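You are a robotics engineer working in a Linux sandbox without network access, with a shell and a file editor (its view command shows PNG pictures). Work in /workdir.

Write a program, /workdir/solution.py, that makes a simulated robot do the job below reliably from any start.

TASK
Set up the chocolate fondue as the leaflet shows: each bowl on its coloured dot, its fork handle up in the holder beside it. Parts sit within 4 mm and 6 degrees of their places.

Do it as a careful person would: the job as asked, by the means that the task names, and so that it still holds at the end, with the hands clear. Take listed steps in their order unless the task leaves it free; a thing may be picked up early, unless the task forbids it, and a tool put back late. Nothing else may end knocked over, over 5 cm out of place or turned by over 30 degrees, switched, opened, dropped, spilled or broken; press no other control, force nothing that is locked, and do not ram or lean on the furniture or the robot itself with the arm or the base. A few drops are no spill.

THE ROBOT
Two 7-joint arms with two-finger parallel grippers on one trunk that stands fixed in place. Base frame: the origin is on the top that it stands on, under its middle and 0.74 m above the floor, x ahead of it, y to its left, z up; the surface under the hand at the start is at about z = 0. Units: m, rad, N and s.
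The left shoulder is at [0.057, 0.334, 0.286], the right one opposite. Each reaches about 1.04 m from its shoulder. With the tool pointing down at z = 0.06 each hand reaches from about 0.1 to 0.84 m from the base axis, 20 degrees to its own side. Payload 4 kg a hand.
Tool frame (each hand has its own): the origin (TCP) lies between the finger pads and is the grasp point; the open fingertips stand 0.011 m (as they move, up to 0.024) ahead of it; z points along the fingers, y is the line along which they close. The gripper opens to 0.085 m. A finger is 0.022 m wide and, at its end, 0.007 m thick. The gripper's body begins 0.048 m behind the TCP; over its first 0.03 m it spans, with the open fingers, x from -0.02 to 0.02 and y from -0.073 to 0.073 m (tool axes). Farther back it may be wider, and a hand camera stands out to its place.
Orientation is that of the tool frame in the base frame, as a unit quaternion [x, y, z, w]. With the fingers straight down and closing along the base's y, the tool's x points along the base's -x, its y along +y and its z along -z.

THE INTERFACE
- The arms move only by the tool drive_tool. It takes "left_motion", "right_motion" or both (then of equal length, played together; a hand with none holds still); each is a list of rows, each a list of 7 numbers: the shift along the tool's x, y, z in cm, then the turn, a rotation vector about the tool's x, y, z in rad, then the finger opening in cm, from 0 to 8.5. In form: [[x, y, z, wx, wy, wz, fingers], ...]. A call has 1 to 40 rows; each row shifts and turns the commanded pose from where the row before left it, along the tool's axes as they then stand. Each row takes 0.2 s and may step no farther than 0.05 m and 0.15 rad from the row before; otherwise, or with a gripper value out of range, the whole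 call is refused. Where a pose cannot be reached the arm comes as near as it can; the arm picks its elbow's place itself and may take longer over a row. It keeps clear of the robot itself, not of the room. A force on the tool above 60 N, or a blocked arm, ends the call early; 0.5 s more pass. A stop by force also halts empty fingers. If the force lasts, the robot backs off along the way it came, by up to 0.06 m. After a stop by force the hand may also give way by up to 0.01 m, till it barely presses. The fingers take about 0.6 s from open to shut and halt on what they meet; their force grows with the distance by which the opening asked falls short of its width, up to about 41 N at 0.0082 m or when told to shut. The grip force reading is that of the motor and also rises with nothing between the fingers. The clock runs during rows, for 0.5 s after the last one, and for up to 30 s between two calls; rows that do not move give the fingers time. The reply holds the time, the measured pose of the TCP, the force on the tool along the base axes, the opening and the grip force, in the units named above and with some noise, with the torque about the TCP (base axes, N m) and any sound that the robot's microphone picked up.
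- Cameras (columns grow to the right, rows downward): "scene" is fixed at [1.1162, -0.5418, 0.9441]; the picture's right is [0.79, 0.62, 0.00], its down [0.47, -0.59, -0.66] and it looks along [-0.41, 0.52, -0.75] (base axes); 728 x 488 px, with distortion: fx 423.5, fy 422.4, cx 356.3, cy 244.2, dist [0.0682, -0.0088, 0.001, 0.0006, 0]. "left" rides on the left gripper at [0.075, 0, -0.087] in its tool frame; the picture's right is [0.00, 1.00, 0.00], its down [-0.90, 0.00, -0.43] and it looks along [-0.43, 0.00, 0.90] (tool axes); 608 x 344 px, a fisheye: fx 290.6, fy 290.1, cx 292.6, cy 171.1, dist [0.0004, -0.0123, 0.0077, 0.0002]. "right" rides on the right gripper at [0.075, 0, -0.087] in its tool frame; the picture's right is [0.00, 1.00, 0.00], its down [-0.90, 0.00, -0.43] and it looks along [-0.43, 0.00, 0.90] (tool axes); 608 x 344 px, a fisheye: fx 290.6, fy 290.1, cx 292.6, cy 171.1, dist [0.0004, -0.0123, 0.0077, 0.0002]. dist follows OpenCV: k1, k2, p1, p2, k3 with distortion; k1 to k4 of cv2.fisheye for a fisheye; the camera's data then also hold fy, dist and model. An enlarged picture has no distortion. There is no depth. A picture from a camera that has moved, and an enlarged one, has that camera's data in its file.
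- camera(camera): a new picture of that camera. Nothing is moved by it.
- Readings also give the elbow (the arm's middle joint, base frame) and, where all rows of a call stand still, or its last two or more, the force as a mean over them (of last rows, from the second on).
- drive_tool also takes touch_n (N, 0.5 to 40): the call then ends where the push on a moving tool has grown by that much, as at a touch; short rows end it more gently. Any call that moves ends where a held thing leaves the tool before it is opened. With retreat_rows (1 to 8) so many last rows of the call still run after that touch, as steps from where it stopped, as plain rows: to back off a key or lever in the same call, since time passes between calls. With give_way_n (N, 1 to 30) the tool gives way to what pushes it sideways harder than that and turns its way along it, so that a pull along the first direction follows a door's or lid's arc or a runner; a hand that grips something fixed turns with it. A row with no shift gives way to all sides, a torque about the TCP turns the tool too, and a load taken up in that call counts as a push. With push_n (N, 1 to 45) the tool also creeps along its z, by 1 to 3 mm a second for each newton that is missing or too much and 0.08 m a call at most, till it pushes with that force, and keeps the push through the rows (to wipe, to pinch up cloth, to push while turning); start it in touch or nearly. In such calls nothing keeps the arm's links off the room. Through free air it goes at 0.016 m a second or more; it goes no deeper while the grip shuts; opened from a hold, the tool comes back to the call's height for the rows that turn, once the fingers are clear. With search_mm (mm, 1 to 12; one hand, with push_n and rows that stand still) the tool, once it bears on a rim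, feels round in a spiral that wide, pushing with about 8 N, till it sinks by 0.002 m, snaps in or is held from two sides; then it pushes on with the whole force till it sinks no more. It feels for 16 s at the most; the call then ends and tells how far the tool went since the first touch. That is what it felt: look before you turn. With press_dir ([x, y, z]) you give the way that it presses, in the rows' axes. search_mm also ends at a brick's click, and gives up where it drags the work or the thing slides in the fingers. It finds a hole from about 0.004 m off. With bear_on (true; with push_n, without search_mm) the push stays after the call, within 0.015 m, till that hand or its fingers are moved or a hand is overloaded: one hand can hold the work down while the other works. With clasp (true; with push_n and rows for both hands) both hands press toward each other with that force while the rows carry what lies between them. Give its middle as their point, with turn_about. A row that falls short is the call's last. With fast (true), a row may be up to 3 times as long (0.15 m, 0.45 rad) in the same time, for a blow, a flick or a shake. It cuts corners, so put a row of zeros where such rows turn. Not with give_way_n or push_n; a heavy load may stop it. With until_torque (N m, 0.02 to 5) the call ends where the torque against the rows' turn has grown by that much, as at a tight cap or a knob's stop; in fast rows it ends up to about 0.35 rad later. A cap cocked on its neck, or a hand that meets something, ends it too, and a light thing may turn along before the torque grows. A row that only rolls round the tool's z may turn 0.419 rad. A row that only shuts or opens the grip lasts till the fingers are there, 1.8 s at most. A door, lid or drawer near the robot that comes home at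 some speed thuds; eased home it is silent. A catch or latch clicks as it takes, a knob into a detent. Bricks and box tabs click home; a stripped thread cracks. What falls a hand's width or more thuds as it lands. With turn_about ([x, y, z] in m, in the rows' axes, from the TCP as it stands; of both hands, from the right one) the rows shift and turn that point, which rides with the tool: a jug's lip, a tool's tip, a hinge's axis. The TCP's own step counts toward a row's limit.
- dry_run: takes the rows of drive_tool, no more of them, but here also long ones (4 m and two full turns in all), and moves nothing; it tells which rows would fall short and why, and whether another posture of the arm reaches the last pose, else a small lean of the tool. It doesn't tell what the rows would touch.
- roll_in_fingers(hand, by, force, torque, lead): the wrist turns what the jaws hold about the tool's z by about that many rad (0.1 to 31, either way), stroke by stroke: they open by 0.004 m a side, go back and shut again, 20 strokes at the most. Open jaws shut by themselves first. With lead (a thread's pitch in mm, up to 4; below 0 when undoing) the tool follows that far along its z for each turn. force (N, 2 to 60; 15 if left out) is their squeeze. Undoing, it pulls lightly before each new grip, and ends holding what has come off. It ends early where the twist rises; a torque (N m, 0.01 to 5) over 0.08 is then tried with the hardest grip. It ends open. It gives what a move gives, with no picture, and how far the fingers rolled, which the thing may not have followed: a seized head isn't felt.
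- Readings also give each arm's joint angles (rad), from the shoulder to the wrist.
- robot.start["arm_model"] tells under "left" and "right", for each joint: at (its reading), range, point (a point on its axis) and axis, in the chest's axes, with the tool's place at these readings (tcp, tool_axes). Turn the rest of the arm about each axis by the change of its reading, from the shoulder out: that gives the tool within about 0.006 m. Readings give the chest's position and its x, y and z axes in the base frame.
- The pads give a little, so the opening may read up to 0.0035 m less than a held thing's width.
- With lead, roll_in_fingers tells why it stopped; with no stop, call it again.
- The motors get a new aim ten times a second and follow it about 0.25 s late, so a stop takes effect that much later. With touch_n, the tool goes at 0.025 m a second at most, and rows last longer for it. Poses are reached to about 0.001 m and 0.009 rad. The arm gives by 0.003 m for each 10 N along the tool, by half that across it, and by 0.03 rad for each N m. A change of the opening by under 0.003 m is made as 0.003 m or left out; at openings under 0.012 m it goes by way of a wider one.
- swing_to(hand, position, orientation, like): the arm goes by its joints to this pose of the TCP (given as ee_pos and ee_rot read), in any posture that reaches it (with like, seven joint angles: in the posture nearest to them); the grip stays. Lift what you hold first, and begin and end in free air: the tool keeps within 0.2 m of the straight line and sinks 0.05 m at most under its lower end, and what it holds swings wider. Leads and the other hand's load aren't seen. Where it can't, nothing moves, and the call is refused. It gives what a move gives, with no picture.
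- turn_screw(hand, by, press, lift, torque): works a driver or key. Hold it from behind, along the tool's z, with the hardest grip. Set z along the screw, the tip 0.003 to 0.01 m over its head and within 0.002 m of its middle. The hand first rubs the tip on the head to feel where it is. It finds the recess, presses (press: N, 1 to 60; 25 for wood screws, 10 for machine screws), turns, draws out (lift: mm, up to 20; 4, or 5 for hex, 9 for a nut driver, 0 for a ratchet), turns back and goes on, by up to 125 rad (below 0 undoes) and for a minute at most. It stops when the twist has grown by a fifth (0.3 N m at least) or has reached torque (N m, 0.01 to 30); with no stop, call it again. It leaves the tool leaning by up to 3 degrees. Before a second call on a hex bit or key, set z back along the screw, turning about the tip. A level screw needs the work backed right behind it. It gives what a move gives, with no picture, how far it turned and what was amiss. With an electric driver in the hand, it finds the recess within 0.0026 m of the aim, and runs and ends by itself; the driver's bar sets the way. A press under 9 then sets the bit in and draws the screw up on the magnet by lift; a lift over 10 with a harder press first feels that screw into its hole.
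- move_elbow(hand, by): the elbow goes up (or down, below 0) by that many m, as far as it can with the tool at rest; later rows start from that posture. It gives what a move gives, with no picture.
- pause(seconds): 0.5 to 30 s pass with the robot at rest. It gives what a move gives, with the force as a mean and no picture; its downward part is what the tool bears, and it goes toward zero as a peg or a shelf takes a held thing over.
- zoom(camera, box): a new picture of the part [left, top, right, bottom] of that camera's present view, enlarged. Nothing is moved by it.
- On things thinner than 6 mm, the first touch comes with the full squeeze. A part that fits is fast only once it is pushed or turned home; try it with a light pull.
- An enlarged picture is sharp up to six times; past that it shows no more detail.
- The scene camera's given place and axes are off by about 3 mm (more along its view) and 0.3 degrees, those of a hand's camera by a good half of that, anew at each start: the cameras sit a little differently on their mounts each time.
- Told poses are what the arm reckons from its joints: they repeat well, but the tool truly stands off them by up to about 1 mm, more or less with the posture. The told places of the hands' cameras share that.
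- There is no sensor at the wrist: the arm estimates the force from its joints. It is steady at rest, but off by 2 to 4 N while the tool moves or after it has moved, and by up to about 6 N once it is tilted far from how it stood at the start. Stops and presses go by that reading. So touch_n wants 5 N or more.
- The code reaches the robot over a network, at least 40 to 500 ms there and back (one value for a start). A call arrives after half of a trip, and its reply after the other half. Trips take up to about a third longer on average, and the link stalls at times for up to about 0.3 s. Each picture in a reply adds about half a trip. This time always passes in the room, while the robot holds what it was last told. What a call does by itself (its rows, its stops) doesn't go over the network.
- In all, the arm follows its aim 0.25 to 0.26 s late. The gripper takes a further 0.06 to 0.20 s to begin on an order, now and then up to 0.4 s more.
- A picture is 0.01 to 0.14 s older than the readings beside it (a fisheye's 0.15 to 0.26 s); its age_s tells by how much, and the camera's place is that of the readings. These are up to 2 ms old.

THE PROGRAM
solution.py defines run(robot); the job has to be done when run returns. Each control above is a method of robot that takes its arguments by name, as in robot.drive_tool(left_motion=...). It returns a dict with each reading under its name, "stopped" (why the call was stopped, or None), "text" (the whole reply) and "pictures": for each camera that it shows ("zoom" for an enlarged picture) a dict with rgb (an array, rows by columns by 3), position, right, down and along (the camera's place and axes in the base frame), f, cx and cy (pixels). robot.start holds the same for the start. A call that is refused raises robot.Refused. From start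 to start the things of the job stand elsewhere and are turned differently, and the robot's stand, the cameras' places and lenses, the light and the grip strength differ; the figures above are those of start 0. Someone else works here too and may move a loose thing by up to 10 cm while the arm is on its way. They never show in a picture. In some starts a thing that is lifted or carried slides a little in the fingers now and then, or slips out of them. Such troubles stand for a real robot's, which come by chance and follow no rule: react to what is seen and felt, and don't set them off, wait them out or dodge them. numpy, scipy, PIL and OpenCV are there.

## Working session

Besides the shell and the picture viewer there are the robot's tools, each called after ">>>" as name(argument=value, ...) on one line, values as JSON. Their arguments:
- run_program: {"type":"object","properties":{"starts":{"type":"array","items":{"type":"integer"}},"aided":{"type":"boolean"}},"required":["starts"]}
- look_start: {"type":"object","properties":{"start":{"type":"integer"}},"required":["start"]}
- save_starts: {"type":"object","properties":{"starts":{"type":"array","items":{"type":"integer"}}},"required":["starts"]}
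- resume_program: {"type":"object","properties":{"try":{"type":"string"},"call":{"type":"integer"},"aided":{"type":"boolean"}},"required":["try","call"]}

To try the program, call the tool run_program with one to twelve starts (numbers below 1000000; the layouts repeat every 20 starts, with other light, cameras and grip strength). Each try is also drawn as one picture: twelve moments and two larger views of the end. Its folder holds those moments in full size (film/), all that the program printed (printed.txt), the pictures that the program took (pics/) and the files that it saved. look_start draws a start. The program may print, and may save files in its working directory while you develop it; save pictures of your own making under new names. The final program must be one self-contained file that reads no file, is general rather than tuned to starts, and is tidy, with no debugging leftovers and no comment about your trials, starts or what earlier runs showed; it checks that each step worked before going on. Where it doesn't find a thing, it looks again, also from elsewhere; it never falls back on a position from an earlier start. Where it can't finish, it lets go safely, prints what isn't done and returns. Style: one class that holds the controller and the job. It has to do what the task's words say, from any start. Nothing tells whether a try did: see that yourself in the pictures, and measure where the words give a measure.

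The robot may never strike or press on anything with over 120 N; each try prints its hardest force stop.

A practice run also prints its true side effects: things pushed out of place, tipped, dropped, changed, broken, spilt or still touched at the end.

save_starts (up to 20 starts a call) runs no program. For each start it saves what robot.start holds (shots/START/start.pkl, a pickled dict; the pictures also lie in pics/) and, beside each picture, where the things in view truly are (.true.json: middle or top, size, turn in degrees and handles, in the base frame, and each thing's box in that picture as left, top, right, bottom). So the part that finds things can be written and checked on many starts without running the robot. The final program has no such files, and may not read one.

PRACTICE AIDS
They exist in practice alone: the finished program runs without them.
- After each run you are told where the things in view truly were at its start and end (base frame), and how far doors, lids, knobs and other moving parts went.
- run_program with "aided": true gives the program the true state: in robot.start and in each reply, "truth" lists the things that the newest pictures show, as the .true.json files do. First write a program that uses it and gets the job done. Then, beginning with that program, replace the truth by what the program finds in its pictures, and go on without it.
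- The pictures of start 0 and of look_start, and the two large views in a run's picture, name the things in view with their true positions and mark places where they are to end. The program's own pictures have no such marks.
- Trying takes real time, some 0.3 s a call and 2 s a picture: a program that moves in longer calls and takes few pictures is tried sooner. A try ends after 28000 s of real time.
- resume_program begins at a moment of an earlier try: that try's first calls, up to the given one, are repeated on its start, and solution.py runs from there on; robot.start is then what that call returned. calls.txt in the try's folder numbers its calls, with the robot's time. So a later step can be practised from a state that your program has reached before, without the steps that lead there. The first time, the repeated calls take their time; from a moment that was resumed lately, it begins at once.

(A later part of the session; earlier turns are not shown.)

```bash
cd /workdir && cat src/e_job.py
```

```text
# ---------------------------------------------------------------- the controller and the job

HOVER = 0.07        # the hand looks at a part from so far before it grips
LIFT = 0.055        # and lifts it straight up by so much
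ROOM = 0.015        # kept around the hand and its load on the way
SAG = 0.02          # kept under the load besides, since it may slide in the fingers
FULL_OPENING = 0.085
LONGEST_REACH = 0.724


class Fondue:
    """Keeps a model of what stands on the table, plans the arms' ways through it, and does the job."""

    def __init__(self, robot):
        start = robot.start
        chest = axes_pose(start["chest position"], start["chest axes"])
        self.robot = robot
        self.tool, self.angles, self.width, self.force = {}, {}, {}, {}
        self.note(start)
        self.arm = {hand: make_arm(start["arm_model"][hand], chest) for hand in HANDS}
        self.told_mount = {hand: invert(self.tool[hand]) @ told_pose(start["pictures"][hand]) for hand in HANDS}
        self.mount = dict(self.told_mount)
        self.cast = {hand: colour_cast(start["pictures"][hand]["rgb"]) for hand in HANDS}
        self.opening = {hand: FULL_OPENING for hand in HANDS}
        self.held = {hand: None for hand in HANDS}
        self.grasp = {}         # the held part's pose in the tool's axes
        self.source = {}        # where it was taken from
        self.pose = {}          # where each thing that isn't held was last seen
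        self.row = along(0, 0.5)
        self.keep_out = [(TABLE, along(2, TALLEST * MM))]
        self.done = set()
        self.missed = set()     # not seen again where it was
        self.facing = {}        # the heading of a flat side of each standing fork's head
        self.grips_tried = {}   # how often each hand has used each grip on a part
        self.rightings = dict.fromkeys(FORKS, 0)
        self.random = np.random.default_rng(0)

    # ------------------------------------------------------------ moving

    def note(self, reply):
        for hand in HANDS:
            turn = Rotation.from_quat(reply[hand + "_ee_rot"]).as_rotvec()
            self.tool[hand] = rigid(reply[hand + "_ee_pos"], turn)
            self.angles[hand] = np.array(reply[hand + "_joint angles"])
            self.width[hand] = reply[hand + "_grip_width"]
            self.force[hand] = reply[hand + "_contact_force"]
        return reply["stopped"]

    def act(self, hand, control, /, **arguments):
        """Move a hand by one of the robot's controls. Tells why it stopped early, or None."""
        stopped, name = self.note(control(**arguments)), self.held[hand]
        if name and (self.width[hand] < PARTS[name]["width"] - 0.0045 or "left the tool" in (stopped or "")):
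            self.pose[name], self.held[hand] = self.held_pose(hand), None
            self.missed.add(name)
            raise RuntimeError(f"the {name} slipped out")
        return stopped

    def drive(self, hand, path, **options):
        """Send the tool along poses, one a row."""
        steps = invert(np.concatenate([self.tool[hand][None], path[:-1]])) @ path
        rows = np.c_[100 * steps[:, :3, 3], turn_of(steps), np.full(len(path), 100 * self.opening[hand])].tolist()
        for first in range(0, len(rows), 40):
            stopped = self.act(hand, self.robot.drive_tool, **{hand + "_motion": rows[first:first + 40]}, **options)
            if stopped:
                return stopped
        return None

    def swing_through(self, hand, steps):
        """Send the arm through rows of joint angles."""
        for angles, pose in zip(steps, forward(self.arm[hand], steps)[0]):
            stopped = self.act(hand, self.robot.swing_to, hand=hand, position=pose[:3, 3].tolist(),
                               orientation=Rotation.from_rotvec(turn_of(pose)).as_quat().tolist(), like=angles.tolist())
            if stopped:
                return stopped
        return None

    def straight(self, hand, goal, pace=0.02, **options):
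        return self.drive(hand, stretch(self.tool[hand], goal, pace), **options)

    def set_fingers(self, hand, opening):
        if opening != self.opening[hand]:
            self.opening[hand] = opening
            self.drive(hand, self.tool[hand][None])

    def held_pose(self, hand):
        return self.tool[hand] @ self.grasp[self.held[hand]]

    def solids(self, hand, without=None):
        """All known things that a hand may run into, or that may hide something from it."""
        other = OTHER[hand]
        found = [(POLE, np.eye(4)), (make_solid(boxes=hand_boxes(self.width[other])), self.tool[other])]
        own, corners = (links(self.arm[each], self.angles[each][None])[0][0] for each in (hand, other))
        for a, b in [own[:2], *zip(corners, corners[1:])]:
            found.append((make_solid([(0, 0, 0, 48, -20, length(b - a) / MM + 20)]), pointing(a, b - a)))
        found += [(SHAPES[name], pose) for name, pose in self.pose.items() if name != without]
        if self.held[other] not in (None, without):
            found.append((SHAPES[self.held[other]], self.held_pose(other)))
        return found

    def clearance(self, hand, poses, width=None, without=None):
        """The least gap between the gripper and anything else, for each tool pose."""
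        balls = hand_balls(self.width[hand] if width is None else width)
        return (gaps(self.keep_out + self.solids(hand, without), apply(poses, balls[:, :3])) - balls[:, 3]).min(-1)

    def way_gaps(self, hand, poses):
        """The same for the gripper together with its load, also if that should sag."""
        least, name = self.clearance(hand, poses), self.held[hand]
        for sag in (0, SAG) if name else ():
            balls = PARTS[name]["balls"]
            centres = apply(along(2, -sag) @ poses @ self.grasp[name], balls[:, :3])
            gap = gaps(self.keep_out + self.solids(hand), centres) - balls[:, 3]
            least = np.minimum(least, gap.min(-1) + sag / 2)
        return least

    def link_gaps(self, hand, angles):
        """The same for the arm's links, for rows of joint angles."""
        return gaps(self.keep_out + self.solids(hand), links(self.arm[hand], angles)[1]).min(1) - 0.042

    def wrist_reach(self, hand, poses):
        return poses[..., :3, 3] - 0.31 * poses[..., :3, 2] - self.arm[hand]["points"][1]

    def awkwardness(self, hand, poses):
        """A cost for tool poses that stretch or fold the arm or twist the wrist; endless out of reach."""
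        wrist = self.wrist_reach(hand, poses)
        reach = length(wrist)
        outward = (poses[..., :2, 0] * wrist[..., :2]).sum(-1) / length(wrist[..., :2])
        cost = np.interp(reach, [0.25, 0.33, 0.4, 0.69, 0.73], [6, 0.7, 0, 0, 2.4]) + 2 * np.maximum(-0.4 - outward, 0)
        return np.where(reach < LONGEST_REACH, cost, np.inf)

    def nearer_hand(self, point):
        """The hand whose shoulder is nearer to a point, unless it is too near."""
        reach = {hand: length((point - self.arm[hand]["points"][1])[:2]) for hand in HANDS}
        return min(HANDS, key=lambda hand: reach[hand] + (reach[hand] < 0.27))

    def effort(self, hand, poses):
        """A cost for the way to tool poses, higher where the direct way would strain the arm."""
        flat = poses.reshape(-1, 4, 4)
        angles = np.tile(self.angles[hand], (len(flat), 1))
        for _ in range(12):
            angles = approach(self.arm[hand], angles, flat)[0]
        distance, angle = apart(self.tool[hand], poses)
        return 2 * distance + 0.25 * angle + np.clip(8 * (strain(angles) - 0.9), 0, 1.2).reshape(distance.shape)

    def raised(self, hand, pose, height):
        """A tool pose lifted to a height, and moved toward or from the shoulder as far as the arm needs."""
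        pose = along(2, max(height - pose[2, 3], 0)) @ pose
        wrist = self.wrist_reach(hand, pose)
        least, most = np.sqrt(np.maximum(np.array([0.3, 0.705]) ** 2 - wrist[2] ** 2, 0.01)) / length(wrist[:2])
        return rigid([*wrist[:2] * (np.clip(1, least, most) - 1), 0]) @ pose

    def ways(self, hand, goal):
        """Ways to a tool pose, the plainest first: straight, by ever greater heights, then with a change of posture."""
        start, arm = self.tool[hand], self.arm[hand]
        pace = 0.03 if self.held[hand] else 0.045
        heights = max(start[2, 3], goal[2, 3]) + np.array([0, 0.03, 0.06, 0.1, 0.15, 0.21, 0.28])
        corners = [(start, goal)] + [(self.raised(hand, start, z), self.raised(hand, goal, z)) for z in heights[heights < 0.5]]
        ramps = [(stretch(start, first, pace), stretch(last, goal, pace)) for first, last in corners]
        for (first, last), (up, down) in zip(corners, ramps):
            for long_way in (False, True):
                yield [np.concatenate([up, stretch(first, last, pace, long_way), down])]
        ends = postures(arm, goal)
        for (up, down), end in itertools.product(ramps, ends):
            before, after = follow(arm, self.angles[hand], up), follow(arm, end, down[::-1])
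            if before is not None and after is not None:
                yield [up, swing(arm, before[-1], after[-1]), down]

    def route(self, hand, goal, room=ROOM, most_strain=1.0):
        """A free way to a tool pose that the arm can follow, or None.

        Further poses may come with the goal, which the arm must be able to go on to from there.
        Near its ends, a way needs no more room than there is at those ends.
        """
        arm, sequel = self.arm[hand], goal.reshape(-1, 4, 4)
        for way in self.ways(hand, sequel[0]):
            trail = trace(arm, self.angles[hand], way)
            if trail is None or strain(trail[-1]) > most_strain:
                continue
            gap = self.link_gaps(hand, trail)
            if gap.min() < min(room, gap[0] - 0.002) or not self.can_go_on(hand, trail[-1], sequel, room):
                continue
            path = refined(forward(arm, trail)[0])
            gap = self.way_gaps(hand, path)
            gone = np.r_[0, np.cumsum(np.dot([1, 0.1], apart(path[:-1], path[1:])))]
            ends = np.minimum(gap[0] + 6 * room * gone, gap[-1] + 6 * room * (gone[-1] - gone))
            if (gap > np.minimum(room, ends) - 0.002).all():
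                return way
        return None

    def can_go_on(self, hand, angles, poses, room):
        """Whether an arm can go on from a posture through some tool poses, with room around its links."""
        trail = follow(self.arm[hand], angles, refined(poses))
        return trail is not None and self.link_gaps(hand, trail).min() > room

    def take_way(self, hand, goals):
        """Go to the first of some tool poses to which there is a way. Tells which one it was, or None."""
        for room, most_strain in ((ROOM, 1.0), (ROOM, np.inf), (ROOM / 3, np.inf)):
            for index, goal in enumerate(goals):
                way = self.route(hand, goal, room, most_strain)
                if way:
                    self.go(hand, way)
                    return index
            self.raise_elbow(hand)
        return None

    def travel(self, hand, goals):
        """The same, if need be after the other hand has made room, after a step aside, or by way of the parking place."""
        index = self.take_way(hand, goals)
        for mover, spots in ((OTHER[hand], self.parking), (hand, self.nearby), (hand, self.parking)):
            if index is None and len(goals) and (mover == hand or not self.held[mover]):
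                self.take_way(mover, spots(mover))
                index = self.take_way(hand, goals)
        if index is None:
            raise RuntimeError(f"the {hand} arm finds no free way")
        return index

    def go(self, hand, way):
        for stage in way:
            stopped = self.swing_through(hand, stage) if is_swing(stage) else self.drive(hand, stage)
            if stopped or not is_swing(stage) and apart(self.tool[hand], stage[-1])[0] > 0.01:
                raise RuntimeError(f"the {hand} arm was held up on its way ({stopped})")

    def raise_elbow(self, hand):
        """Bring an elbow that has drifted outward back up."""
        if abs(self.angles[hand][2]) > 0.5:
            try:
                self.note(self.robot.move_elbow(hand=hand, by=0.3))
            except self.robot.Refused:
                pass

    def parking(self, hand):
        """Tool poses out of the way, the nearest first."""
        spots = rigid([0.42, 0.42 * SIDE[hand], 0.32]) @ about(2, full_turn(12)) @ DOWN
        return spots[np.argsort(self.awkwardness(hand, spots) + self.effort(hand, spots))[:6]]

    def nearby(self, hand):
        """Tool poses around the present one, the easiest and roomiest first."""
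        spots = rigid(self.random.normal(size=(60, 3)) * 0.06) @ self.tool[hand]
        return spots[np.argsort(self.awkwardness(hand, spots) - 30 * self.way_gaps(hand, spots))[:6]]

    def park(self, hand):
        spots = self.parking(hand)
        if apart(self.tool[hand], spots[0])[0] > 0.03:
            self.travel(hand, spots)
            self.raise_elbow(hand)

    # ------------------------------------------------------------ looking

    def picture(self, hand, point=None, radius=None):
        """A hand camera's picture: all of it, or enlarged to so many metres around a point."""
        lens = self.robot.start["pictures"][hand]
        if radius is None:
            picture = self.robot.camera(camera=hand)["pictures"][hand]
        else:
            ahead = apply(invert(self.tool[hand] @ self.mount[hand]), point[None])[0]
            size = np.array(lens["rgb"].shape[1::-1])
            half = np.clip(lens["f"] * np.arctan2(radius, length(ahead)), 52, size[1] / 2)
            centre = np.clip(pixels(lens, ahead), half, size - half)
            box = np.r_[centre - half, centre + half].astype(int).tolist()
            picture = self.robot.zoom(camera=hand, box=box)["pictures"]["zoom"]
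        self.tool[hand] = told_pose(picture) @ invert(self.told_mount[hand])
        view = dict(picture, hand=hand, pose=self.tool[hand] @ self.mount[hand], cast=self.cast[hand], maps={},
                    blur=0.7 if radius is None else 1.0)
        view["free"] = hand_mask(view, self.width[hand], self.mount[hand])
        return view

    def sight_lines(self, hand, eyes, points, name, screens=()):
        """Which of the points of a thing can be seen from each eye, with all else in the way."""
        solids = [*screens, *self.solids(hand, name)]
        if self.held[hand] not in (None, name):
            solids.append((SHAPES[self.held[hand]], self.held_pose(hand)))
        rays = eyes[..., None, :] - points
        reach = length(rays)[..., None]
        steps = np.minimum(np.r_[2:30:2.5, 30:260:7] * MM, 0.9 * reach) / reach
        return gaps(solids, points[:, None] + steps[..., None] * rays[..., None, :], 0.002).min(-1) > 0

    def measure(self, name, views, guess, spread, pivot=None):
        """Fit a thing near a guess, leaving out what other things hide of it."""
< truncated lines 280-498 >
...}")
        self.grasp[name] = invert(goal) @ self.pose.pop(name)
        self.held[hand] = name
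        self.source[name] = self.held_pose(hand)
        return hand

    def rise(self, hand, height):
        self.straight(hand, along(2, height) @ self.tool[hand], 0.012)

    # ------------------------------------------------------------ placing

    def watch(self, hand, name, points, views):
        """Add a close picture of some points of a part, from a new side."""
        tall = name in FORKS or name == self.held[OTHER[hand]]
        self.go_and_look(hand, points, 0.27 if tall else 0.2, views, name, tall)
        views.append(self.picture(hand, points.mean(0), 0.12 if tall else 0.1))

    def measure_held(self, hand, name, mouth, from_outside):
        """See how the part sits in the fingers, and the board below it. Tells whether both were there.

        The hand's own camera doesn't see a fork's foot, and can't tell a leg's slide from its lean.
        """
        shape, pose, views = SHAPES[name], self.held_pose(hand), []
        foot = apply(invert(self.mount[hand]), self.grasp[name][None, :3, 3])[0]
        from_outside = from_outside or foot[1] > 0.25 * foot[2]
        if from_outside:
            height = min(shape["high"][2], 0.1) / MM
            points = np.vstack([apply(pose, rod(0, height, 5) * MM), [mouth] * 2, mouth - [0, 0, 0.01]])
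            for _ in range(2):
                self.watch(OTHER[hand], name, points, views)
            spread = np.array([0.003, 0.002, 0.002, 0.03, 0.04, 0.015])
        else:
            views.append(self.picture(hand, pose[:3, 3], 0.07 + shape["high"][0]))
            droop = 0.04 if name in ("ring", "pot") else 0.012
            spread = np.array([0.002, 0.0007, 0.002, droop, 0.03, droop])
        wide = np.maximum(2 * spread, [0.01, 0, 0.012, 0, 0.15, 0])
        find = self.locate(name, views, pose, spread, wide, self.tool[hand] @ along(2, 0.015))
        seen = find["edge"] > 0.52 and (from_outside or shape is not LEG or apart(pose, find["pose"])[0] < 0.003)
        if seen:
            self.grasp[name] = invert(self.tool[hand]) @ find["pose"]
        return self.measure_board(views) and seen

    def carry(self, hand, name):
        """Bring the part over its place. Tells by which of its turns it goes in."""
        moves = self.placing_moves(name, self.place_of(name) @ invert(self.grasp[name]))
        order = cheapest(self.crowding(hand, name, moves) + self.effort(hand, moves[:, 0]), 8)
        return order[self.travel(hand, moves[order])]

    def lower(self, hand, goal, heights, force):
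        """Go down to some heights over a tool pose, one after the other, until something is touched."""
        return any(self.straight(hand, along(2, height) @ goal, 0.003, touch_n=force) for height in heights)

    def put(self, hand, name):
        """Bring the held part into its place."""
        depth, unseen, failures, turn = PARTS[name]["depth"], 0, 0, self.carry(hand, name)
        for _ in range(9):
            expected = self.place_of(name)[turn] @ invert(self.grasp[name])
            mouth = self.place_of(name)[turn][:3, 3] + [0, 0, depth]
            if not self.measure_held(hand, name, mouth, (unseen + failures // 2) % 2):
                unseen += 1
                turn = self.carry(hand, name)
                continue
            goal = self.place_of(name)[turn] @ invert(self.grasp[name])
            distance, angle = apart(expected, goal)
            if distance > 0.008 or angle > 0.1:
                turn = self.carry(hand, name)
                continue
            last = 0.008 if name in FORKS else -0.009
            self.lower(hand, goal, [depth + 0.014, depth + 0.008, depth + 0.004, last], min(8 + 2 * failures, 12))
            if self.tool[hand][2, 3] < goal[2, 3] + (0.016 if name in FORKS else min(0.45 * depth, 0.004)):
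                return goal
            failures += 1
            self.rise(hand, goal[2, 3] + depth + SAG - self.tool[hand][2, 3])
        raise RuntimeError(f"the {name} doesn't go into its place")

    def stand_fork(self, hand, name, goal):
        """Let a fork go so that it leans toward the hand, and ease it upright with the shut fingertips."""
        leaning, behind, upright = fork_moves(goal, (goal @ self.grasp[name])[:3, 3])
        self.straight(hand, along(2, 0.004) @ leaning, 0.003)
        self.lower(hand, leaning, [-0.008], 8)
        self.let_go(hand)
        self.facing[name] = heading(upright[:3, 3] - behind[:3, 3])
        self.straight(hand, behind, 0.01)
        self.set_fingers(hand, 0)
        self.straight(hand, upright, 0.003)
        self.pose[name] = self.place_of(name)[0]
        self.straight(hand, drawn_back(upright), 0.01)

    def right_fork(self, name):
        """Ease a fork that leans in its holder upright with the insides of the open fingers. Tells which hand."""
        self.rightings[name] += 1
        lean = self.pose[name][:3, 2] * [1, 1, 0]
        if length(lean) > 0.1 or name not in self.facing:
            self.facing[name] = heading(lean)
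        way = self.facing[name] * (-1 if self.facing[name] @ lean > 0 else 1)
        bearing, play = np.arctan2(way[1], way[0]) + np.pi / 2, 9 * MM
        grips = np.array([grip(160, 12, tilt, 0, bearing, flip) for tilt in np.arange(-4, 5) * 0.3 for flip in (0, np.pi)])
        around = rigid(self.pose[name][:3, 3] + 0.16 * lean) @ grips
        pushes = rigid(np.outer([1.5 * MM - FORK_LEANING - play, FORK_UPRIGHT + play, FORK_UPRIGHT], way)) @ grips[:, None]
        moves = np.concatenate([around[:, None] @ along(2, [-0.045, 0]), rigid(self.place_of(name)[0, :3, 3]) @ pushes], 1)
        first = self.nearer_hand(self.pose[name][:3, 3])
        for hand in (first, OTHER[first]):
            self.park(OTHER[hand])
            order = cheapest(self.crowding(hand, name, moves) + self.effort(hand, moves[:, 0]), 8)
            if len(order):
                break
        choice = order[self.travel(hand, moves[order])]
        self.set_fingers(hand, FULL_OPENING)
        if not self.measure_board([self.picture(hand, self.place_of(name)[0, :3, 3] + [0, 0, 0.03], 0.13)]):
            raise RuntimeError("the board is not where it was")
        self.set_fingers(hand, 0.012 + 2 * play)
        if self.straight(hand, around[choice], 0.005, touch_n=7):
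            raise RuntimeError(f"the fingers don't go around the {name}")
        for push in pushes[choice]:
            self.straight(hand, rigid(self.place_of(name)[0, :3, 3]) @ push, 0.003)
        self.pose[name] = self.place_of(name)[0]
        self.straight(hand, self.tool[hand] @ along(2, -0.045), 0.01)
        return hand

    def let_go(self, hand):
        """Open the fingers as far as what is between them needs, and draw them back."""
        name, opening = self.held[hand], min(max(self.opening[hand], self.width[hand] + 0.006), FULL_OPENING)
        if name:
            self.pose[name], self.held[hand] = self.held_pose(hand), None
            opening = PARTS[name]["opening"] + 0.012 * (self.tool[hand][2, 2] > -0.5)
        self.set_fingers(hand, opening)
        self.straight(hand, drawn_back(self.tool[hand]), 0.012)

    def misfit(self, name):
        """How far the middle of a part is from its place, and by how much it leans."""
        off = invert(self.place_of(name)) @ self.pose[name]
        off = off[np.argmin(length(turn_of(off)))]
        middle = np.array([0, 0, SHAPES[name]["high"][2] / 2])
        shift = apply(off, middle[None])[0] - middle
        return length(shift * [1, 1, 0.4 if name in FORKS else 1]), np.arccos(min(off[2, 2], 1))

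    def is_placed(self, name):
        distance, lean = self.misfit(name)
        if name in FORKS:
            strict = self.rightings[name] < 3
            return lean < (0.028 if strict else 0.05) and distance < (0.0035 if strict else 0.004)
        return lean < 0.07 and distance < 0.0035

    def locate_standing(self, name, views, pose):
        shape = SHAPES[name]
        spread, wide = leeway(shape, pose, 0.002, 0.002, 0.03, 0.03), leeway(shape, pose, 0.007, 0.004, 0.12, 0.3)
        return self.locate(name, views, pose, spread, wide, pose @ along(2, PARTS[name]["depth"]))

    def check(self, hand, name):
        """Look from two or three sides whether a part stands in its place."""
        views = []
        for count in (1, 2, 3):
            self.watch(hand, name, apply(self.pose[name], SHAPES[name]["edges"][::8, :3]), views)
            if count == 1:
                continue
            self.measure_board(views)
            find = self.locate_standing(name, views, self.pose[name])
            if is_seen(find):
                self.pose[name] = find["pose"]
                if self.is_placed(name):
                    return
        if not is_seen(find):
            self.missed.add(name)
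        raise RuntimeError(f"the {name} doesn't stand in its place")

    # ------------------------------------------------------------ the job

    def set_down(self, hand):
        """Put the held part back where it was taken from, or else on a free spot of the table."""
        name = self.held[hand]
        source, balls = self.source[name], PARTS[name]["balls"]
        lowest = (apply(source, balls[:, :3])[:, 2] - balls[:, 3]).min()
        shifts = np.array([[x, y, -lowest] for x in np.arange(-0.24, 0.02, 0.04) for y in np.arange(-0.16, 0.17, 0.04)])
        spots = rigid(shifts[np.argsort(length(shifts))] @ self.row[:3, :3].T) @ source
        free = (gaps(self.keep_out[1:] + self.solids(hand), apply(spots, balls[:, :3])) - balls[:, 3]).min(-1) > 0.02
        for goal in np.concatenate([source[None], spots[free][:6]]) @ invert(self.grasp[name]):
            if apart(self.tool[hand], goal)[0] < 0.025 or self.take_way(hand, [along(2, LIFT) @ goal]) is not None:
                self.lower(hand, goal, [0.004, -0.01], 8)
                if self.tool[hand][2, 3] < goal[2, 3] + 0.006:
                    return self.let_go(hand)
                self.rise(hand, 0.03)
        raise RuntimeError(f"there is no place to set down the {name}")

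    def recover(self):
        """Put down what is held, and draw the hands out of the work."""
        for hand in HANDS:
            if self.held[hand]:
                self.set_down(hand)
            elif self.clearance(hand, self.tool[hand][None])[0] < 0.004:
                self.let_go(hand)

    def attempt(self, what, step, times):
        """Try a step until it works. Tells whether it did."""
        for _ in range(times):
            try:
                self.recover()
                step()
                return True
            except (RuntimeError, self.robot.Refused) as trouble:
                print(f"{what}: {trouble}")
        return False

    def map_room(self):
        """Find the board and the leaflet behind it, and with them the room that the arms may use."""
        self.find("board")
        board = self.pose["board"]
        self.row = board @ about(2, np.pi * (board[:3, 0] @ board[:3, 3] < 0))
        backdrop, foot = self.row @ along(0, -0.1) @ LEAFLET_REST, self.row @ along(0, -0.16)
        self.keep_out = [(TABLE, np.eye(4)), (TABLE_ENDS, self.row), (BACKDROP, backdrop)]
        first = self.nearer_hand(board[:3, 3])
        for hand in (first, OTHER[first]):
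            self.park(OTHER[hand])
            views = self.survey(hand, (backdrop @ rigid([0.07, 0, 0.005]))[:3, 3])
            find = self.measure("leaflet", views, foot @ LEAFLET_REST, [0.025, 0.08, 0.002, 0.003, 0.005, 0.12], foot)
            if is_seen(find) and find["edge"] > 0.7:
                self.pose["leaflet"] = find["pose"]
                self.keep_out.pop()
                return

    def get_ready(self):
        self.map_room()
        for hand in HANDS:
            self.park(OTHER[hand])
            self.raise_elbow(hand)
            self.calibrate(hand)
            point = apply(self.row, np.array([[0.07, 0.33 * SIDE[hand], 0.02]]))[0]
            views = self.survey(hand, point)
            for name in KITS[hand]:
                self.spot(name, views, point, astray=False)

    def install(self, name):
        """Bring a part to its place, unless it seems to be there already, and check it."""
        if name in self.missed or name not in self.pose:
            self.find(name)
        if self.is_placed(name):
            hand = self.nearer_hand(self.pose[name][:3, 3])
            self.park(OTHER[hand])
        elif name in FORKS and apart(self.place_of(name)[0], self.pose[name])[0] < 0.008:
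            hand = self.right_fork(name)
        else:
            hand = self.take(name)
            self.rise(hand, LIFT)
            goal = self.put(hand, name)
            if name in FORKS:
                self.stand_fork(hand, name, goal)
                hand = OTHER[hand]
            else:
                self.let_go(hand)
        self.check(hand, name)
        self.done.add(name)

    def install_all(self):
        """Install the parts in their order. The forks begin on the right, as the hand reaches in from the left."""
        forks = sorted(FORKS, key=lambda name: self.place_of(name)[0, :3, 3] @ self.row[:3, :3] @ [-0.1, 1, 0])
        for name in [name for name in PARTS if name not in FORKS] + forks:
            if name not in self.done and self.done.issuperset(PARTS[name]["needs"]):
                self.attempt(name, lambda: self.install(name), 8 if name in FORKS else 5)

    def review(self):
        """Look over the board once more, and count as undone what may have left its place since."""
        self.park("left")
        views = self.survey("right", self.pose["board"][:3, 3] + [0, 0, 0.06], 0.38)
        self.measure_board(views)
        for name in self.done.intersection(list(PARTS)[5:]):
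            find = self.locate_standing(name, views, self.pose[name])
            distance = length(middle_of(SHAPES[name], find["pose"]) - middle_of(SHAPES[name], self.pose[name]))
            if find["shown"] > 0.5 and (not is_seen(find) or distance > 0.003):
                self.done.remove(name)

    def clear(self, hand):
        """Take a hand out of the work; what it could not put back is set down where it is."""
        if self.held[hand]:
            self.lower(hand, self.tool[hand], [-self.tool[hand][2, 3]], 8)
            self.let_go(hand)
        self.park(hand)

    def work(self):
        if self.attempt("getting ready", self.get_ready, 3):
            self.install_all()
            self.attempt("looking it over", self.review, 2)
            self.install_all()
        self.attempt("putting down", self.recover, 1)
        for hand in HANDS:
            try:
                self.clear(hand)
            except (RuntimeError, self.robot.Refused) as trouble:
                print(f"clearing the {hand} hand: {trouble}")
        undone = [name for name in PARTS if name not in self.done]
        print("Not done: " + ", ".join(undone) if undone else "The fondue is set up.")


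def run(robot):
    Fondue(robot).work()
```

```bash
cd /workdir && sed -n 278,502p src/e_job.py
```

```text
    def measure(self, name, views, guess, spread, pivot=None):
        """Fit a thing near a guess, leaving out what other things hide of it."""
        shape, trimmed = SHAPES[name], []
        for view in views:
            points = apply(guess, outline(shape, view, (invert(view["pose"]) @ guess)[None])[0][0])
            trimmed.append(dict(view, in_sight=self.sight_lines(view["hand"], view["pose"][:3, 3], points, name)))
        return fit(shape, trimmed, guess, spread, pivot)

    def go_and_look(self, hand, points, distance, unlike=(), name=None, sideways=False):
        """Bring a camera to where it sees the points, from another side than in the earlier views."""
        point = points.mean(0)
        leans = (-0.6, -0.3, 1.0, 1.25) if sideways else (-0.3, 0, 0.2, 0.45)
        tools = (about(2, full_turn(18))[:, None] @ DOWN @ about(1, np.array(leans))).reshape(-1, 4, 4)
        sights = (tools @ self.mount[hand] @ about(0, 0.17))[:, :3, 2]
        eyes = point - distance * sights
        tools[:, :3, 3] = eyes - apply(tools, self.mount[hand][None, :3, 3])[:, 0]
        cost = self.awkwardness(hand, tools) + self.effort(hand, tools)
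        cost[self.clearance(hand, tools, FULL_OPENING) < ROOM] = np.inf
        cost += 8 * (1 - self.sight_lines(hand, eyes, points, name, self.keep_out[1:]).mean(-1))
        for view in unlike:
            earlier = point - view["pose"][:3, 3]
            if sideways:
                cost += 8 * np.maximum(abs(np.cos(np.arctan2(*sights.T[:2]) - np.arctan2(*earlier[:2]))) - 0.5, 0)
            else:
                cost += 12 * np.maximum(0.5 - length(sights - earlier / length(earlier)), 0)
        self.travel(hand, tools[cheapest(cost, 10)])
        self.set_fingers(hand, FULL_OPENING)

    def move_board(self, pose):
        """Note where the board is; the parts on it go along."""
        back = invert(self.pose.get("board", pose))
        self.pose["board"] = pose
        for name in PARTS.keys() & self.pose.keys():
            if (abs((back @ self.pose[name])[:2, 3]) < BOARD["high"][:2]).all():
                self.pose[name] = pose @ back @ self.pose[name]

    def spot(self, name, views, point, astray=True):
        """Search the pictures for a thing around a point. Tells whether it is there, and notes its pose.

        A part that is astray may be on the table, a tray or the board, on its side, or in its place.
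        """
        shape, finds, astray = SHAPES[name], [], astray and name in PARTS
        heights = (0.003, 0.018) if astray else (0.017,) if name in FORKS else (0.005,) if name in PARTS else (0.0,)
        rests = [] if name in FORKS else [(np.eye(4), 1 if shape["round"] else 72)]
        if not rests or astray and name != "ring":
            rests.append((along(2, shape["high"][0]) @ about(1, np.pi / 2), 36))
        if astray and self.done.issuperset(PARTS[name]["needs"]):
            finds.append(self.locate_standing(name, views, self.place_of(name)[0]))
        twins = [(shape, pose) for twin, pose in self.pose.items()
                 if twin != name and SHAPES[twin] is shape and twin not in self.missed]
        for view in views:
            for (rest, turns), height in itertools.product(rests, heights):
                for pose in scan(shape, view, along(2, height) @ rest, full_turn(turns), point):
                    find = self.measure(name, views, pose, leeway(shape, pose, 0.004, 0.005, 0.03, 0.04))
                    if gaps(twins, middle_of(shape, find["pose"])) > 0.005:
                        finds.append(find)
            best = max(filter(is_seen, finds), key=lambda find: find["score"], default=None)
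            if best:
                if name == "board":
                    self.move_board(best["pose"])
                self.pose[name] = best["pose"]
                self.missed.discard(name)
                return True
        return False

    def survey(self, hand, point, distance=0.3):
        """Two pictures of the table around a point, from different sides."""
        views = []
        for _ in range(2):
            self.go_and_look(hand, np.array([point]), distance, views)
            views.append(self.picture(hand))
        return views

    def find(self, name):
        """Look for a thing where it was last, and then over all of the table."""
        last = middle_of(SHAPES[name], self.pose.get(name, self.row))
        spots = apply(self.row, np.array([[x, y, 0] for x in (-0.03, 0.12) for y in (-0.42, -0.21, 0, 0.21, 0.42)]))
        for x, y, _ in [last, *spots[np.argsort(length(spots - last))]]:
            point = np.array([x, y, 0.02])
            hand = self.nearer_hand(point)
            hand = OTHER[hand] if self.held[hand] else hand
            if not self.held[OTHER[hand]]:
                self.park(OTHER[hand])
            if self.spot(name, self.survey(hand, point, 0.41 if name == "board" else 0.3), point):
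                return
        raise RuntimeError(f"the {name} is nowhere to be seen")

    def calibrate(self, hand):
        """Find how a camera sits on its mount, from pictures of the board with the hand turned three ways."""
        board, views, finds = self.pose["board"], [], []
        outward = board[:3, 3] - self.arm[hand]["points"][1]
        turns = np.array([-1.7, 0, 1.7]) * (-1 if self.angles[hand][6] > 0 else 1)
        for turn, height in zip(turns + np.arctan2(outward[1], outward[0]) + np.pi, (0.13, 0.24, 0.13)):
            self.travel(hand, [rigid([*board[:2, 3], height]) @ about(2, turn) @ DOWN])
            views.append(self.picture(hand, board[:3, 3], 0.2))
            finds.append(self.measure("board", views[-1:], board, [0.005, 0.005, 0.004, 0.005, 0.005, 0.02]))
        if not all(map(is_seen, finds)):
            raise RuntimeError("the board is not where it was")
        board, fix = fit_mount(views, [find["pose"] for find in finds])
        self.mount[hand] = self.mount[hand] @ fix
        self.move_board(board)

    def locate(self, name, views, guess, spread, wide, pivot=None):
        """Fit a thing within a spread of a guess; or within a wide one, if it fits clearly better there."""
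        near = self.measure(name, views, guess, spread, pivot)
        far = self.measure(name, views, guess, wide, pivot) if near["edge"] < 0.75 else near
        if far["score"] > near["score"] + 0.06:
            return self.measure(name, views, far["pose"], spread, pivot)
        return near

    def measure_board(self, views):
        """Bring the board's pose up to date, as far as it shows, or look for it. Tells whether it has stayed put."""
        before, spread = self.pose["board"], np.array([0.002, 0.002, 0.001, 0.002, 0.002, 0.008])
        find = self.measure("board", views, before, spread)
        if find["shown"] > 0.1 and find["edge"] < 1.3 * min(find["shown"], 0.3):
            self.find("board")
        elif find["shown"] > 0.2:
            self.move_board(find["pose"])
        return apart(before, self.pose["board"])[0] < 0.004

    def still_there(self, name, view, update=True):
        """Whether a picture shows a thing where it is thought to be, or None if it can't tell."""
        shape, pose = SHAPES[name], self.pose[name]
        find = self.measure(name, [view], pose, leeway(shape, pose, 0.002, 0.001, 0.006, 0.025))
        if is_seen(find):
            self.pose[name] = find["pose"] if update else pose
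            return True
        return None if find["shown"] < 0.6 else False

    # ------------------------------------------------------------ picking

    def place_of(self, name):
        """The poses in which a part is in its place."""
        return self.pose["board"] @ PARTS[name]["place"] @ PARTS[name]["turns"]

    def crowding(self, hand, name, moves):
        """A cost for each series of tool poses that has the fingers around a part."""
        cost = self.awkwardness(hand, moves).max(-1)
        in_reach = np.isfinite(cost)
        gap = self.clearance(hand, moves[in_reach], PARTS[name]["opening"], name).min(-1)
        cost[in_reach] += np.where(gap > -1.5 * MM, 3 * np.exp(-gap / 0.003) + np.exp(-gap / 0.015), np.inf)
        return cost

    def placing_moves(self, name, places):
        """The tool poses that belong to putting a part in at some tool poses, from the one above it on."""
        moves = [along(2, up) @ places for up in (PARTS[name]["depth"] + SAG + 0.008, 0.02, 0)]
        if name in FORKS:
            leaning, behind, _ = fork_moves(places, self.place_of(name)[0, :3, 3])
            return np.stack([*moves, leaning, drawn_back(leaning), behind], -3)
        return np.stack([*moves, drawn_back(places)], -3)

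    def plan_pick(self, hand, name, room, most):
        """A grip from which the part can be put in its place at no more than some cost, and the way to it; or None."""
        part = PARTS[name]
        grips = part["turns"][:, None] @ part["grips"]
        picks, places = self.pose[name] @ grips, self.placing_moves(name, self.place_of(name)[:, None] @ part["grips"])
        moves = np.stack([picks @ along(2, -HOVER), picks @ along(2, -0.02), picks, along(2, LIFT) @ picks], -3)
        askew = abs(picks[..., 2, 1])
        cost = np.where((askew < 0.35) & (picks[..., 2, 2] < -0.55), part["costs"] + 15 * askew, np.inf)
        usable = np.isfinite(cost)
        cost[usable] += self.crowding(hand, name, moves[usable])
        cost[usable] += np.where(self.clearance(hand, moves[usable, 0], FULL_OPENING) > 0.004, 0, np.inf)
        styles, place_cost = np.isfinite(cost).any(0), np.full(cost.shape, np.inf)
        place_cost[:, styles] = self.crowding(hand, name, places[:, styles])
        place_cost[place_cost > most] = np.inf
        cost += place_cost.min(0) + self.effort(hand, moves[..., 0, :, :])
        cost += 2 * self.grips_tried.get((hand, name), 0)
        for turn, style in zip(*np.unravel_index(cheapest(cost, 12), cost.shape)):
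            ends = places[cheapest(place_cost[:, style], 8), style]
            if any(self.can_go_on(hand, angles, end, room) for end in ends for angles in postures(self.arm[hand], end[0])):
                way = self.route(hand, moves[turn, style], room, 1.0 if room == ROOM else np.inf)
                if way:
                    return turn, style, way
        return None

    def reach_for(self, name):
        """Bring a hand over a part and see that it is there. Gives the hand and the grip."""
        for _ in range(4):
            if name in self.missed or name not in self.pose:
                self.find(name)
            first = self.nearer_hand(middle_of(SHAPES[name], self.pose[name]))
            hands = sorted((first, OTHER[first]), key=lambda hand: np.sum(self.grips_tried.get((hand, name), 0)) // 2)
            for (room, most), hand in itertools.product([(ROOM, 3.5), (ROOM, np.inf), (ROOM / 3, np.inf)], hands):
                self.park(OTHER[hand])
                self.raise_elbow(hand)
                plan = self.plan_pick(hand, name, room, most)
                if plan:
                    break
            else:
                raise RuntimeError(f"there is no room to grip the {name}")
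            turn, style, way = plan
            self.go(hand, way)
            self.set_fingers(hand, FULL_OPENING)
            middle = middle_of(SHAPES[name], self.pose[name])
            view = self.picture(hand, middle, 0.12)
            near = [other for other in PARTS if other in self.pose and other not in self.done | self.missed
                    and length(middle_of(SHAPES[other], self.pose[other]) - middle) < 0.12]
            seen = {other: self.still_there(other, view) for other in near}
            gone = [other for other in near if seen[other] is False or other == name and not seen[other]]
            if not gone:
                self.grips_tried.setdefault((hand, name), np.zeros(len(PARTS[name]["grips"])))[style] += 1
                return hand, PARTS[name]["turns"][turn] @ PARTS[name]["grips"][style]
            self.missed.update(gone)
            views = self.survey(hand, middle * [1, 1, 0] + [0, 0, 0.02])
            for other in [kit[0] for kit in KITS.values() if name in kit] + gone:
                self.spot(other, views, middle)
        raise RuntimeError(f"the {name} doesn't stay where it was seen")

    def take(self, name):
        """Close a hand on a part. Tells which hand."""
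        part = PARTS[name]
        hand, held_at = self.reach_for(name)
        goal = self.pose[name] @ held_at
        self.set_fingers(hand, part["opening"])
        blocked = self.straight(hand, goal @ along(2, -0.03)) or any(
            self.straight(hand, goal @ along(2, -back), 0.004, touch_n=9) for back in (0.012, 0))
        if not blocked or apart(self.tool[hand], goal)[0] < 0.002:
            self.set_fingers(hand, part["squeeze"])
        if abs(self.width[hand] - part["width"]) > 0.004:
            self.missed.add(name)
            raise RuntimeError(f"the fingers didn't close on the {name}")
        self.grasp[name] = invert(goal) @ self.pose.pop(name)
        self.held[hand] = name
        self.source[name] = self.held_pose(hand)
        return hand
```

```bash
cd /workdir && cat src/d_parts.py && cat scratch/fuzz.py && cat scratch/dev.py
```

```text
# ---------------------------------------------------------------- the parts and their places

def grip(height, ahead, lean=0.0, offset=0.0, bearing=0.0, flip=0.0):
    """A tool pose in a part's axes; the pads touch at a height and offset, so many mm ahead of the TCP."""
    touch = about(2, bearing) @ rigid([0, offset * MM, height * MM]) @ about(2, flip)
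    return touch @ DOWN @ about(1, lean) @ along(2, -ahead * MM)


def lying_grip(height, past, lean, width, **more):
    """A grip on a lying part, with the fingertips so many mm below its axis."""
    slant = abs(np.pi / 2 - abs(lean))
    return grip(height, fingertip(width * MM) / MM - (past - 11 * np.sin(slant)) / np.cos(slant), lean, **more)


def make_part(shape, place, depth, width, opening, grips, squeeze=0, turns=24, needs=()):
    """A part with its place on the board, how deep it goes in there, and its grips, each with a cost."""
    return dict(shape=shape, place=rigid(np.multiply(place, MM)), depth=depth * MM, width=width * MM,
                opening=opening * MM, squeeze=squeeze * MM, turns=about(2, full_turn(turns)), needs=needs,
                grips=np.array([pose for pose, _ in grips]), costs=np.array([cost for _, cost in grips]),
                balls=tube_balls(shape["tubes"]))


def make_parts():
    """The parts in the leaflet's order."""
    slants, flips = (-1.5, -1.15, -0.8, 0.8, 1.15, 1.5), (0, np.pi)
    parts = {"tealight": make_part(
        TEALIGHT, (0, 0, BOARD_TOP), 6, 37.5, 52, squeeze=32, grips=[(grip(12, 18.5), 0)]
        + [(grip(12, 20, lean), 1) for lean in (-0.17, 0.17)] + [(lying_grip(13, 4, lean, 38), 4) for lean in slants])}
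    legs = ["leg 1", "leg 2", "leg 3"]
    for name, at in zip(legs, SOCKETS):
        parts[name] = make_part(
            LEG, (*at, BOARD_TOP), 16, 12, 21, grips=[(grip(62, 11, lean), 3 * abs(lean)) for lean in (0, -0.17, 0.17, -0.35)]
            + [(lying_grip(height, 4, lean, 12), 4 + abs(lean - 0.8)) for height in (66, 52, 38) for lean in slants])
    parts["ring"] = make_part(
        RING, (0, 0, 93), 12, 7.3, 26, turns=3, needs=legs, grips=[
            (grip(5, 20.5, lean, 44.6, np.radians(bearing - 90), flip), 6 * abs(lean) + abs(bearing) / 50)
            for bearing in (-22.5, -7.5, 7.5, 22.5) for flip in flips for lean in (0, -0.1, 0.1)])
    parts["pot"] = make_part(
        POT, (0, 0, 74), 28, 9, 28, needs=["ring"],
        grips=[(grip(50, 12, lean, 44, 0, flip), 8 * abs(lean)) for flip in flips for lean in (0, -0.17, 0.17)]
        + [(lying_grip(54, 10, lean, 9, offset=44, flip=flip), 4) for lean in slants for flip in flips])
    for colour, at in DOTS.items():
        parts[colour + " bowl"] = make_part(
            bowl_shape(colour), (*at, BOARD_TOP), 5, 56, 68, squeeze=49,
            grips=[(grip(24, 9, lean), 2 * abs(lean)) for lean in (0, -0.17, 0.17, -0.35)]
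            + [(lying_grip(24, 9, lean, 56), 4) for lean in slants])
    for colour, at in HOLDERS.items():
        parts[colour + " fork"] = make_part(
            fork_shape(colour), (*at, BOARD_TOP), 45, 11.7, 18, turns=48,
            grips=[(lying_grip(height, 5.5, np.pi / 2 - slant, 12), 2 * abs(slant - 0.07) + 3 * (abs(slant) > 0.2) + (161 - height) / 40)
                   for height in (161, 140, 120) for slant in (-0.3, -0.12, 0, 0.12, 0.3, 0.5)])
    return parts


PARTS = make_parts()
FORKS = [colour + " fork" for colour in HOLDERS]
SHAPES = {"board": BOARD, "leaflet": LEAFLET, "pot tray": POT_TRAY, "fork tray": FORK_TRAY,
          **{name: part["shape"] for name, part in PARTS.items()}}
KITS = {"right": ["pot tray", *list(PARTS)[:6]], "left": ["fork tray", *list(PARTS)[6:]]}

# A fork has play in its holder. Left alone, it leans by 7 degrees toward a flat side of its head, with its
# foot against the opposite wall. Eased over to that wall, it stays upright.
FORK_FACING = -0.26      # the flat side's heading, from that of the fingers that took the fork from its rests
FORK_LEANING = 17 * MM   # how far the handle stands from the holder's axis when it leans
FORK_UPRIGHT = 3.2 * MM  # and how far to the other side it is eased


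def fork_moves(goals, foot):
    """From tool poses that hold a fork upright: where it is let go leaning, and where the push begins and ends."""
    ahead = heading(goals[..., :3, 2])
    leaning = rigid(foot + 1.5 * MM * ahead, 0.087 * np.cross(ahead, [0, 0, 1])) @ rigid(-foot) @ goals
    square = rigid(foot, [0, 0, FORK_FACING]) @ rigid(-foot) @ goals
    square[..., 2, 3] = foot[2] + 155 * MM
    facing = heading(square[..., :3, 2])
    return leaning, *(rigid((shift - 11.5 * MM) * facing) @ square for shift in (-FORK_LEANING - 7 * MM, FORK_UPRIGHT))


# Room that is kept free. The trays and the board stand in a row; its axes are the board's, with x away from the robot.
# Other people's things lie at the table's ends. All of the room behind the board is shunned until the leaflet is seen.
TALLEST = 272
TABLE = make_solid(boxes=[(0, 0, -200, 2000, 2000, 200)])
TABLE_ENDS = make_solid(boxes=[box for side in (-1, 1) for box in (
    (0, side * 850, 0, 600, 300, 70), (-340, side * 830, 0, 260, 300, TALLEST))])
BACKDROP = make_solid(boxes=[(-0.57 * back, 0, -20 - back, 155, 330, 20) for back in (0, 40, 80)])
POLE = make_solid([(0, 0, 0, 25, 0, 1000), (0, 0, 0, 70, 0, 140)])
"""fallen parts: fuzz.py KIND N0 N1 [v]"""
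import sys; sys.path.insert(0,'/workdir/scratch')
from kin import *
import io,contextlib
ORDER=list(PARTS)[:10]+['red fork','green fork','blue fork','yellow fork']
def trial(a,v=False):
    kind,i=a; rnd=np.random.default_rng(i); n=[0,1,2,23,4,5,6,7,28,9,10,11,12,13,14,15,16,17,18][rnd.integers(19)]; k=Kin(n,v); k.hands=''
    side=kind.endswith('-'); name=str(rnd.choice([p for p in ORDER if kind.rstrip('-') in p]))
    k.pose=dict(k.true); k.row=k.pose['board']; k.keep_out=[(TABLE,np.eye(4)),(TABLE_ENDS,k.row)]
    for p in ORDER[:ORDER.index(name)]: k.true[p]=k.pose[p]=k.place_of(p)[0]; k.done.add(p)
    sh=SHAPES[name]; balls=PARTS[name]['balls']; S=[(SHAPES[p],P) for p,P in k.true.items() if p!=name]
    for _ in range(2000):
        c=middle_of(sh,k.true[name])+rnd.uniform()*(k.place_of(name)[0,:3,3]-middle_of(sh,k.true[name]))+rnd.normal(size=3)*.04
        rest=along(2,sh['high'][0])@about(1,np.pi/2)@along(2,-sh['middle']) if side else np.eye(4)
        for z in (0,.005,.018):
            P=rigid([*c[:2],z],[0,0,rnd.uniform(0,6.3)])@rest
            if (gaps(S,apply(P,balls[:,:3]))-balls[:,3]).min()>-.0005: break
        else: continue
        if z==0 or gaps(S,np.array([*c[:2],z-.002]))<0: break
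    k.true[name]=P; k.pose[name]=rigid(rnd.normal(size=3)*.03*[1,1,0]+[0,0,.08])@P; k.missed.add(name)
    out=io.StringIO(); t=time.time()
    with contextlib.redirect_stdout(sys.stdout if v else out): ok=k.attempt(name,lambda:k.install(name),3)
    L=invert(k.row)@P
    return ok,f"{i} L{n} {name} at {np.round(middle_of(sh,L)*1000)} dir {np.degrees(np.arctan2(*L[1::-1,2])):.0f} {ok} {k.hands} cpu {time.time()-t:.0f}s {sorted(set(l.split(': ')[1] for l in out.getvalue().strip().splitlines()))}"
if __name__=='__main__':
    if len(sys.argv)>4: print(trial((sys.argv[1],int(sys.argv[2])),True))
    else:
        from multiprocessing import Pool
        for kind in sys.argv[1].split(','):
            R_=Pool().map(trial,[(kind,i) for i in range(int(sys.argv[2]),int(sys.argv[3]))],1)
            print(kind,sum(r[0] for r in R_),'/',len(R_))
            for ok,r in R_:
                if not ok or '[]' not in r: print('  ',r,flush=True)
import pickle, time, traceback, copy
STOP_AFTER=None; ONLY=None
LOG=open('log.txt','w'); VIEWS=[]; MEAS=[]; TRUTH={}; NOW=[0]; CALLS=[0]; T0=time.time()
def log(*a): print('%6.1f #%d'%(NOW[0],CALLS[0]),*a,file=LOG,flush=True)
def r_(x,n=1): return np.round(np.asarray(x,float),n).tolist()
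class Spy:
    def __init__(s,r): s.r=r; s.start=r.start; s.Refused=r.Refused
    def __getattr__(s,k):
        def f(**kw):
            CALLS[0]+=1
            try: rep=getattr(s.r,k)(**kw)
            except s.r.Refused as e: log('REFUSED',k,str(e)[:200]); CALLS[0]-=0; raise
            NOW[0]=rep.get('time_s',NOW[0])
            if rep.get('truth'): TRUTH['last']=rep['truth']
            if rep.get('stopped'): log('   stopped:',rep['stopped'][:110])
            for l in rep['text'].split('\n'):
                if any(w in l for w in ('sound','heard','thud','short','microphone')): log('   TEXT',l[:200])
            s.last=rep; return rep
        return f
def truth_err(name,pose):
    key={'board':'fondue board','tealight':'tealight','ring':'pot ring','pot':'fondue pot'}.get(name) or ('black leg' if 'leg' in name else name.replace(' bowl',' dip bowl').replace(' fork',' fondue fork'))
    sh=SHAPES[name]; c=apply(pose,((sh['low']+sh['high'])/2)[None])[0]
    ts=[t for t in TRUTH.get('last',[]) if key in t['name']]
    if not ts: return ''
    t=min(ts,key=lambda t:length(np.array(t['centre'])-c)); return 'err%s tilt %s'%(r_((c-t['centre'])*1000),t['tilt'])
def wrapm(name,after=None,before=None):
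    f=getattr(Fondue,name)
    def g(self,*a,**k):
        if before: before(self,*a,**k)
        t=time.process_time(); r=f(self,*a,**k)
        if after: after(self,r,time.process_time()-t,*a,**k)
        return r
    setattr(Fondue,name,g)
def _pic(self,v,dt,hand,*a,**k):
    v['id']=len(VIEWS); d={k:x for k,x in v.items() if k not in('maps','free')}; d.update(width=self.width[hand],mount=self.mount[hand],tool=dict(self.tool),truth=TRUTH.get('last'),call=CALLS[0]); VIEWS.append(d)
wrapm('picture',_pic)
def _meas(self,r,dt,name,views,guess,spread,pivot=None):
    d=invert(guess)@r['pose']; MEAS.append(dict(name=name,views=[v['id'] for v in views],guess=guess,spread=spread,pivot=pivot,result=r,pose=dict(self.pose)))
    log('  m%d'%(len(MEAS)-1),name,[v['id'] for v in views],'e%.2f p%.2f s%.2f'%(r['edge'],r['paint'],r['shown']),'d',r_((r['pose'][:3,3]-guess[:3,3])*1000),r_(np.degrees(turn_of(r['pose']@invert(guess)))),truth_err(name,r['pose']))
wrapm('measure',_meas)
wrapm('spot',lambda self,r,dt,name,*a,**k: log(' spot',name,r,'%.1fs'%dt,r and r_(self.pose[name][:3,3]*1000)))
wrapm('calibrate',lambda self,r,dt,h: log('calib',h,r_((invert(self.told_mount[h])@self.mount[h])[:3,3]*1000,2),r_(np.degrees(turn_of(invert(self.told_mount[h])@self.mount[h])),2),r_(self.pose['board'][:3,3]*1000),r_(np.degrees(turn_of(self.pose['board'])),2)))
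def _drive(self,r,dt,h,path,**k):
    e=path[-1]@invert(self.tool[h]); log('   drive',h[0],len(path),k or '',r_(self.tool[h][:3,3]*1000,0),'err',r_((self.tool[h][:3,3]-path[-1][:3,3])*1000),'%.3f'%length(turn_of(e)),'w%.1f'%(self.width[h]*1000),'F',self.robot.last[h+'_contact_force'],r_(self.angles[h]) if len(path)>14 and not k else '')
wrapm('drive',_drive)
wrapm('swing_through',lambda self,r,dt,h,st: log('   swing',h[0],len(st),r_(self.tool[h][:3,3]*1000,0),r_(self.angles[h]),'off %.2f'%abs(self.angles[h]-st[-1]).max()))
wrapm('raise_elbow',lambda self,r,dt,h: log('   elbow',h,r_(self.angles[h],2)))
wrapm('plan_pick',lambda self,r,dt,h,n,room,most: log(' plan',h,n,room,most,'%.1fs'%dt,r and r[:2]))
for _n in ('install','find','put','check','take','set_down','stand_fork','right_fork','review'): wrapm(_n,None,(lambda _n: lambda self,*a: log(_n.upper(),*[x for x in a if isinstance(x,str)]))(_n))
wrapm('is_placed',lambda self,r,dt,n: self.misfit(n)[0]<.02 and log(' placed',n,r,'%.1fmm %.1fdeg'%(self.misfit(n)[0]*1000,np.degrees(self.misfit(n)[1])),true_fit(n,self)))
def true_fit(name,job):
    key={'tealight':'tealight','ring':'pot ring','pot':'fondue pot'}.get(name) or ('black leg' if 'leg' in name else name.replace(' bowl',' dip bowl').replace(' fork',' fondue fork'))
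    c=apply(job.place_of(name)[0],np.array([[0,0,SHAPES[name]['high'][2]/2]]))[0]
    ts=[t for t in TRUTH.get('last',[]) if key in t['name']]
    if not ts: return ''
    t=min(ts,key=lambda t:length(np.array(t['centre'])-c)); return 'TRUE %.1fmm %sdeg'%(1000*length(t['centre']-c),t['tilt'])
_print=print
def print(*a,**k):
    _print(*a,**k)
    if 'file' not in k: log('PRINT',*a)
def run(robot):
    job=Fondue(Spy(robot))
    try:
        if STOP_AFTER=='ready': job.get_ready()
        else:
            if ONLY:
                for n in list(PARTS):
                    if not any(o in n for o in ONLY): PARTS[n]['needs']=['never']
            job.work()
    except Exception: print(traceback.format_exc()[-900:])
    finally:
        for v in VIEWS: v['rgb']=cv2.imencode('.png',v['rgb'])[1]
        pickle.dump(dict(views=VIEWS,meas=MEAS,pose=job.pose),open('dev.pkl','wb')); log('real',time.time()-T0,'cpu',time.process_time())
```

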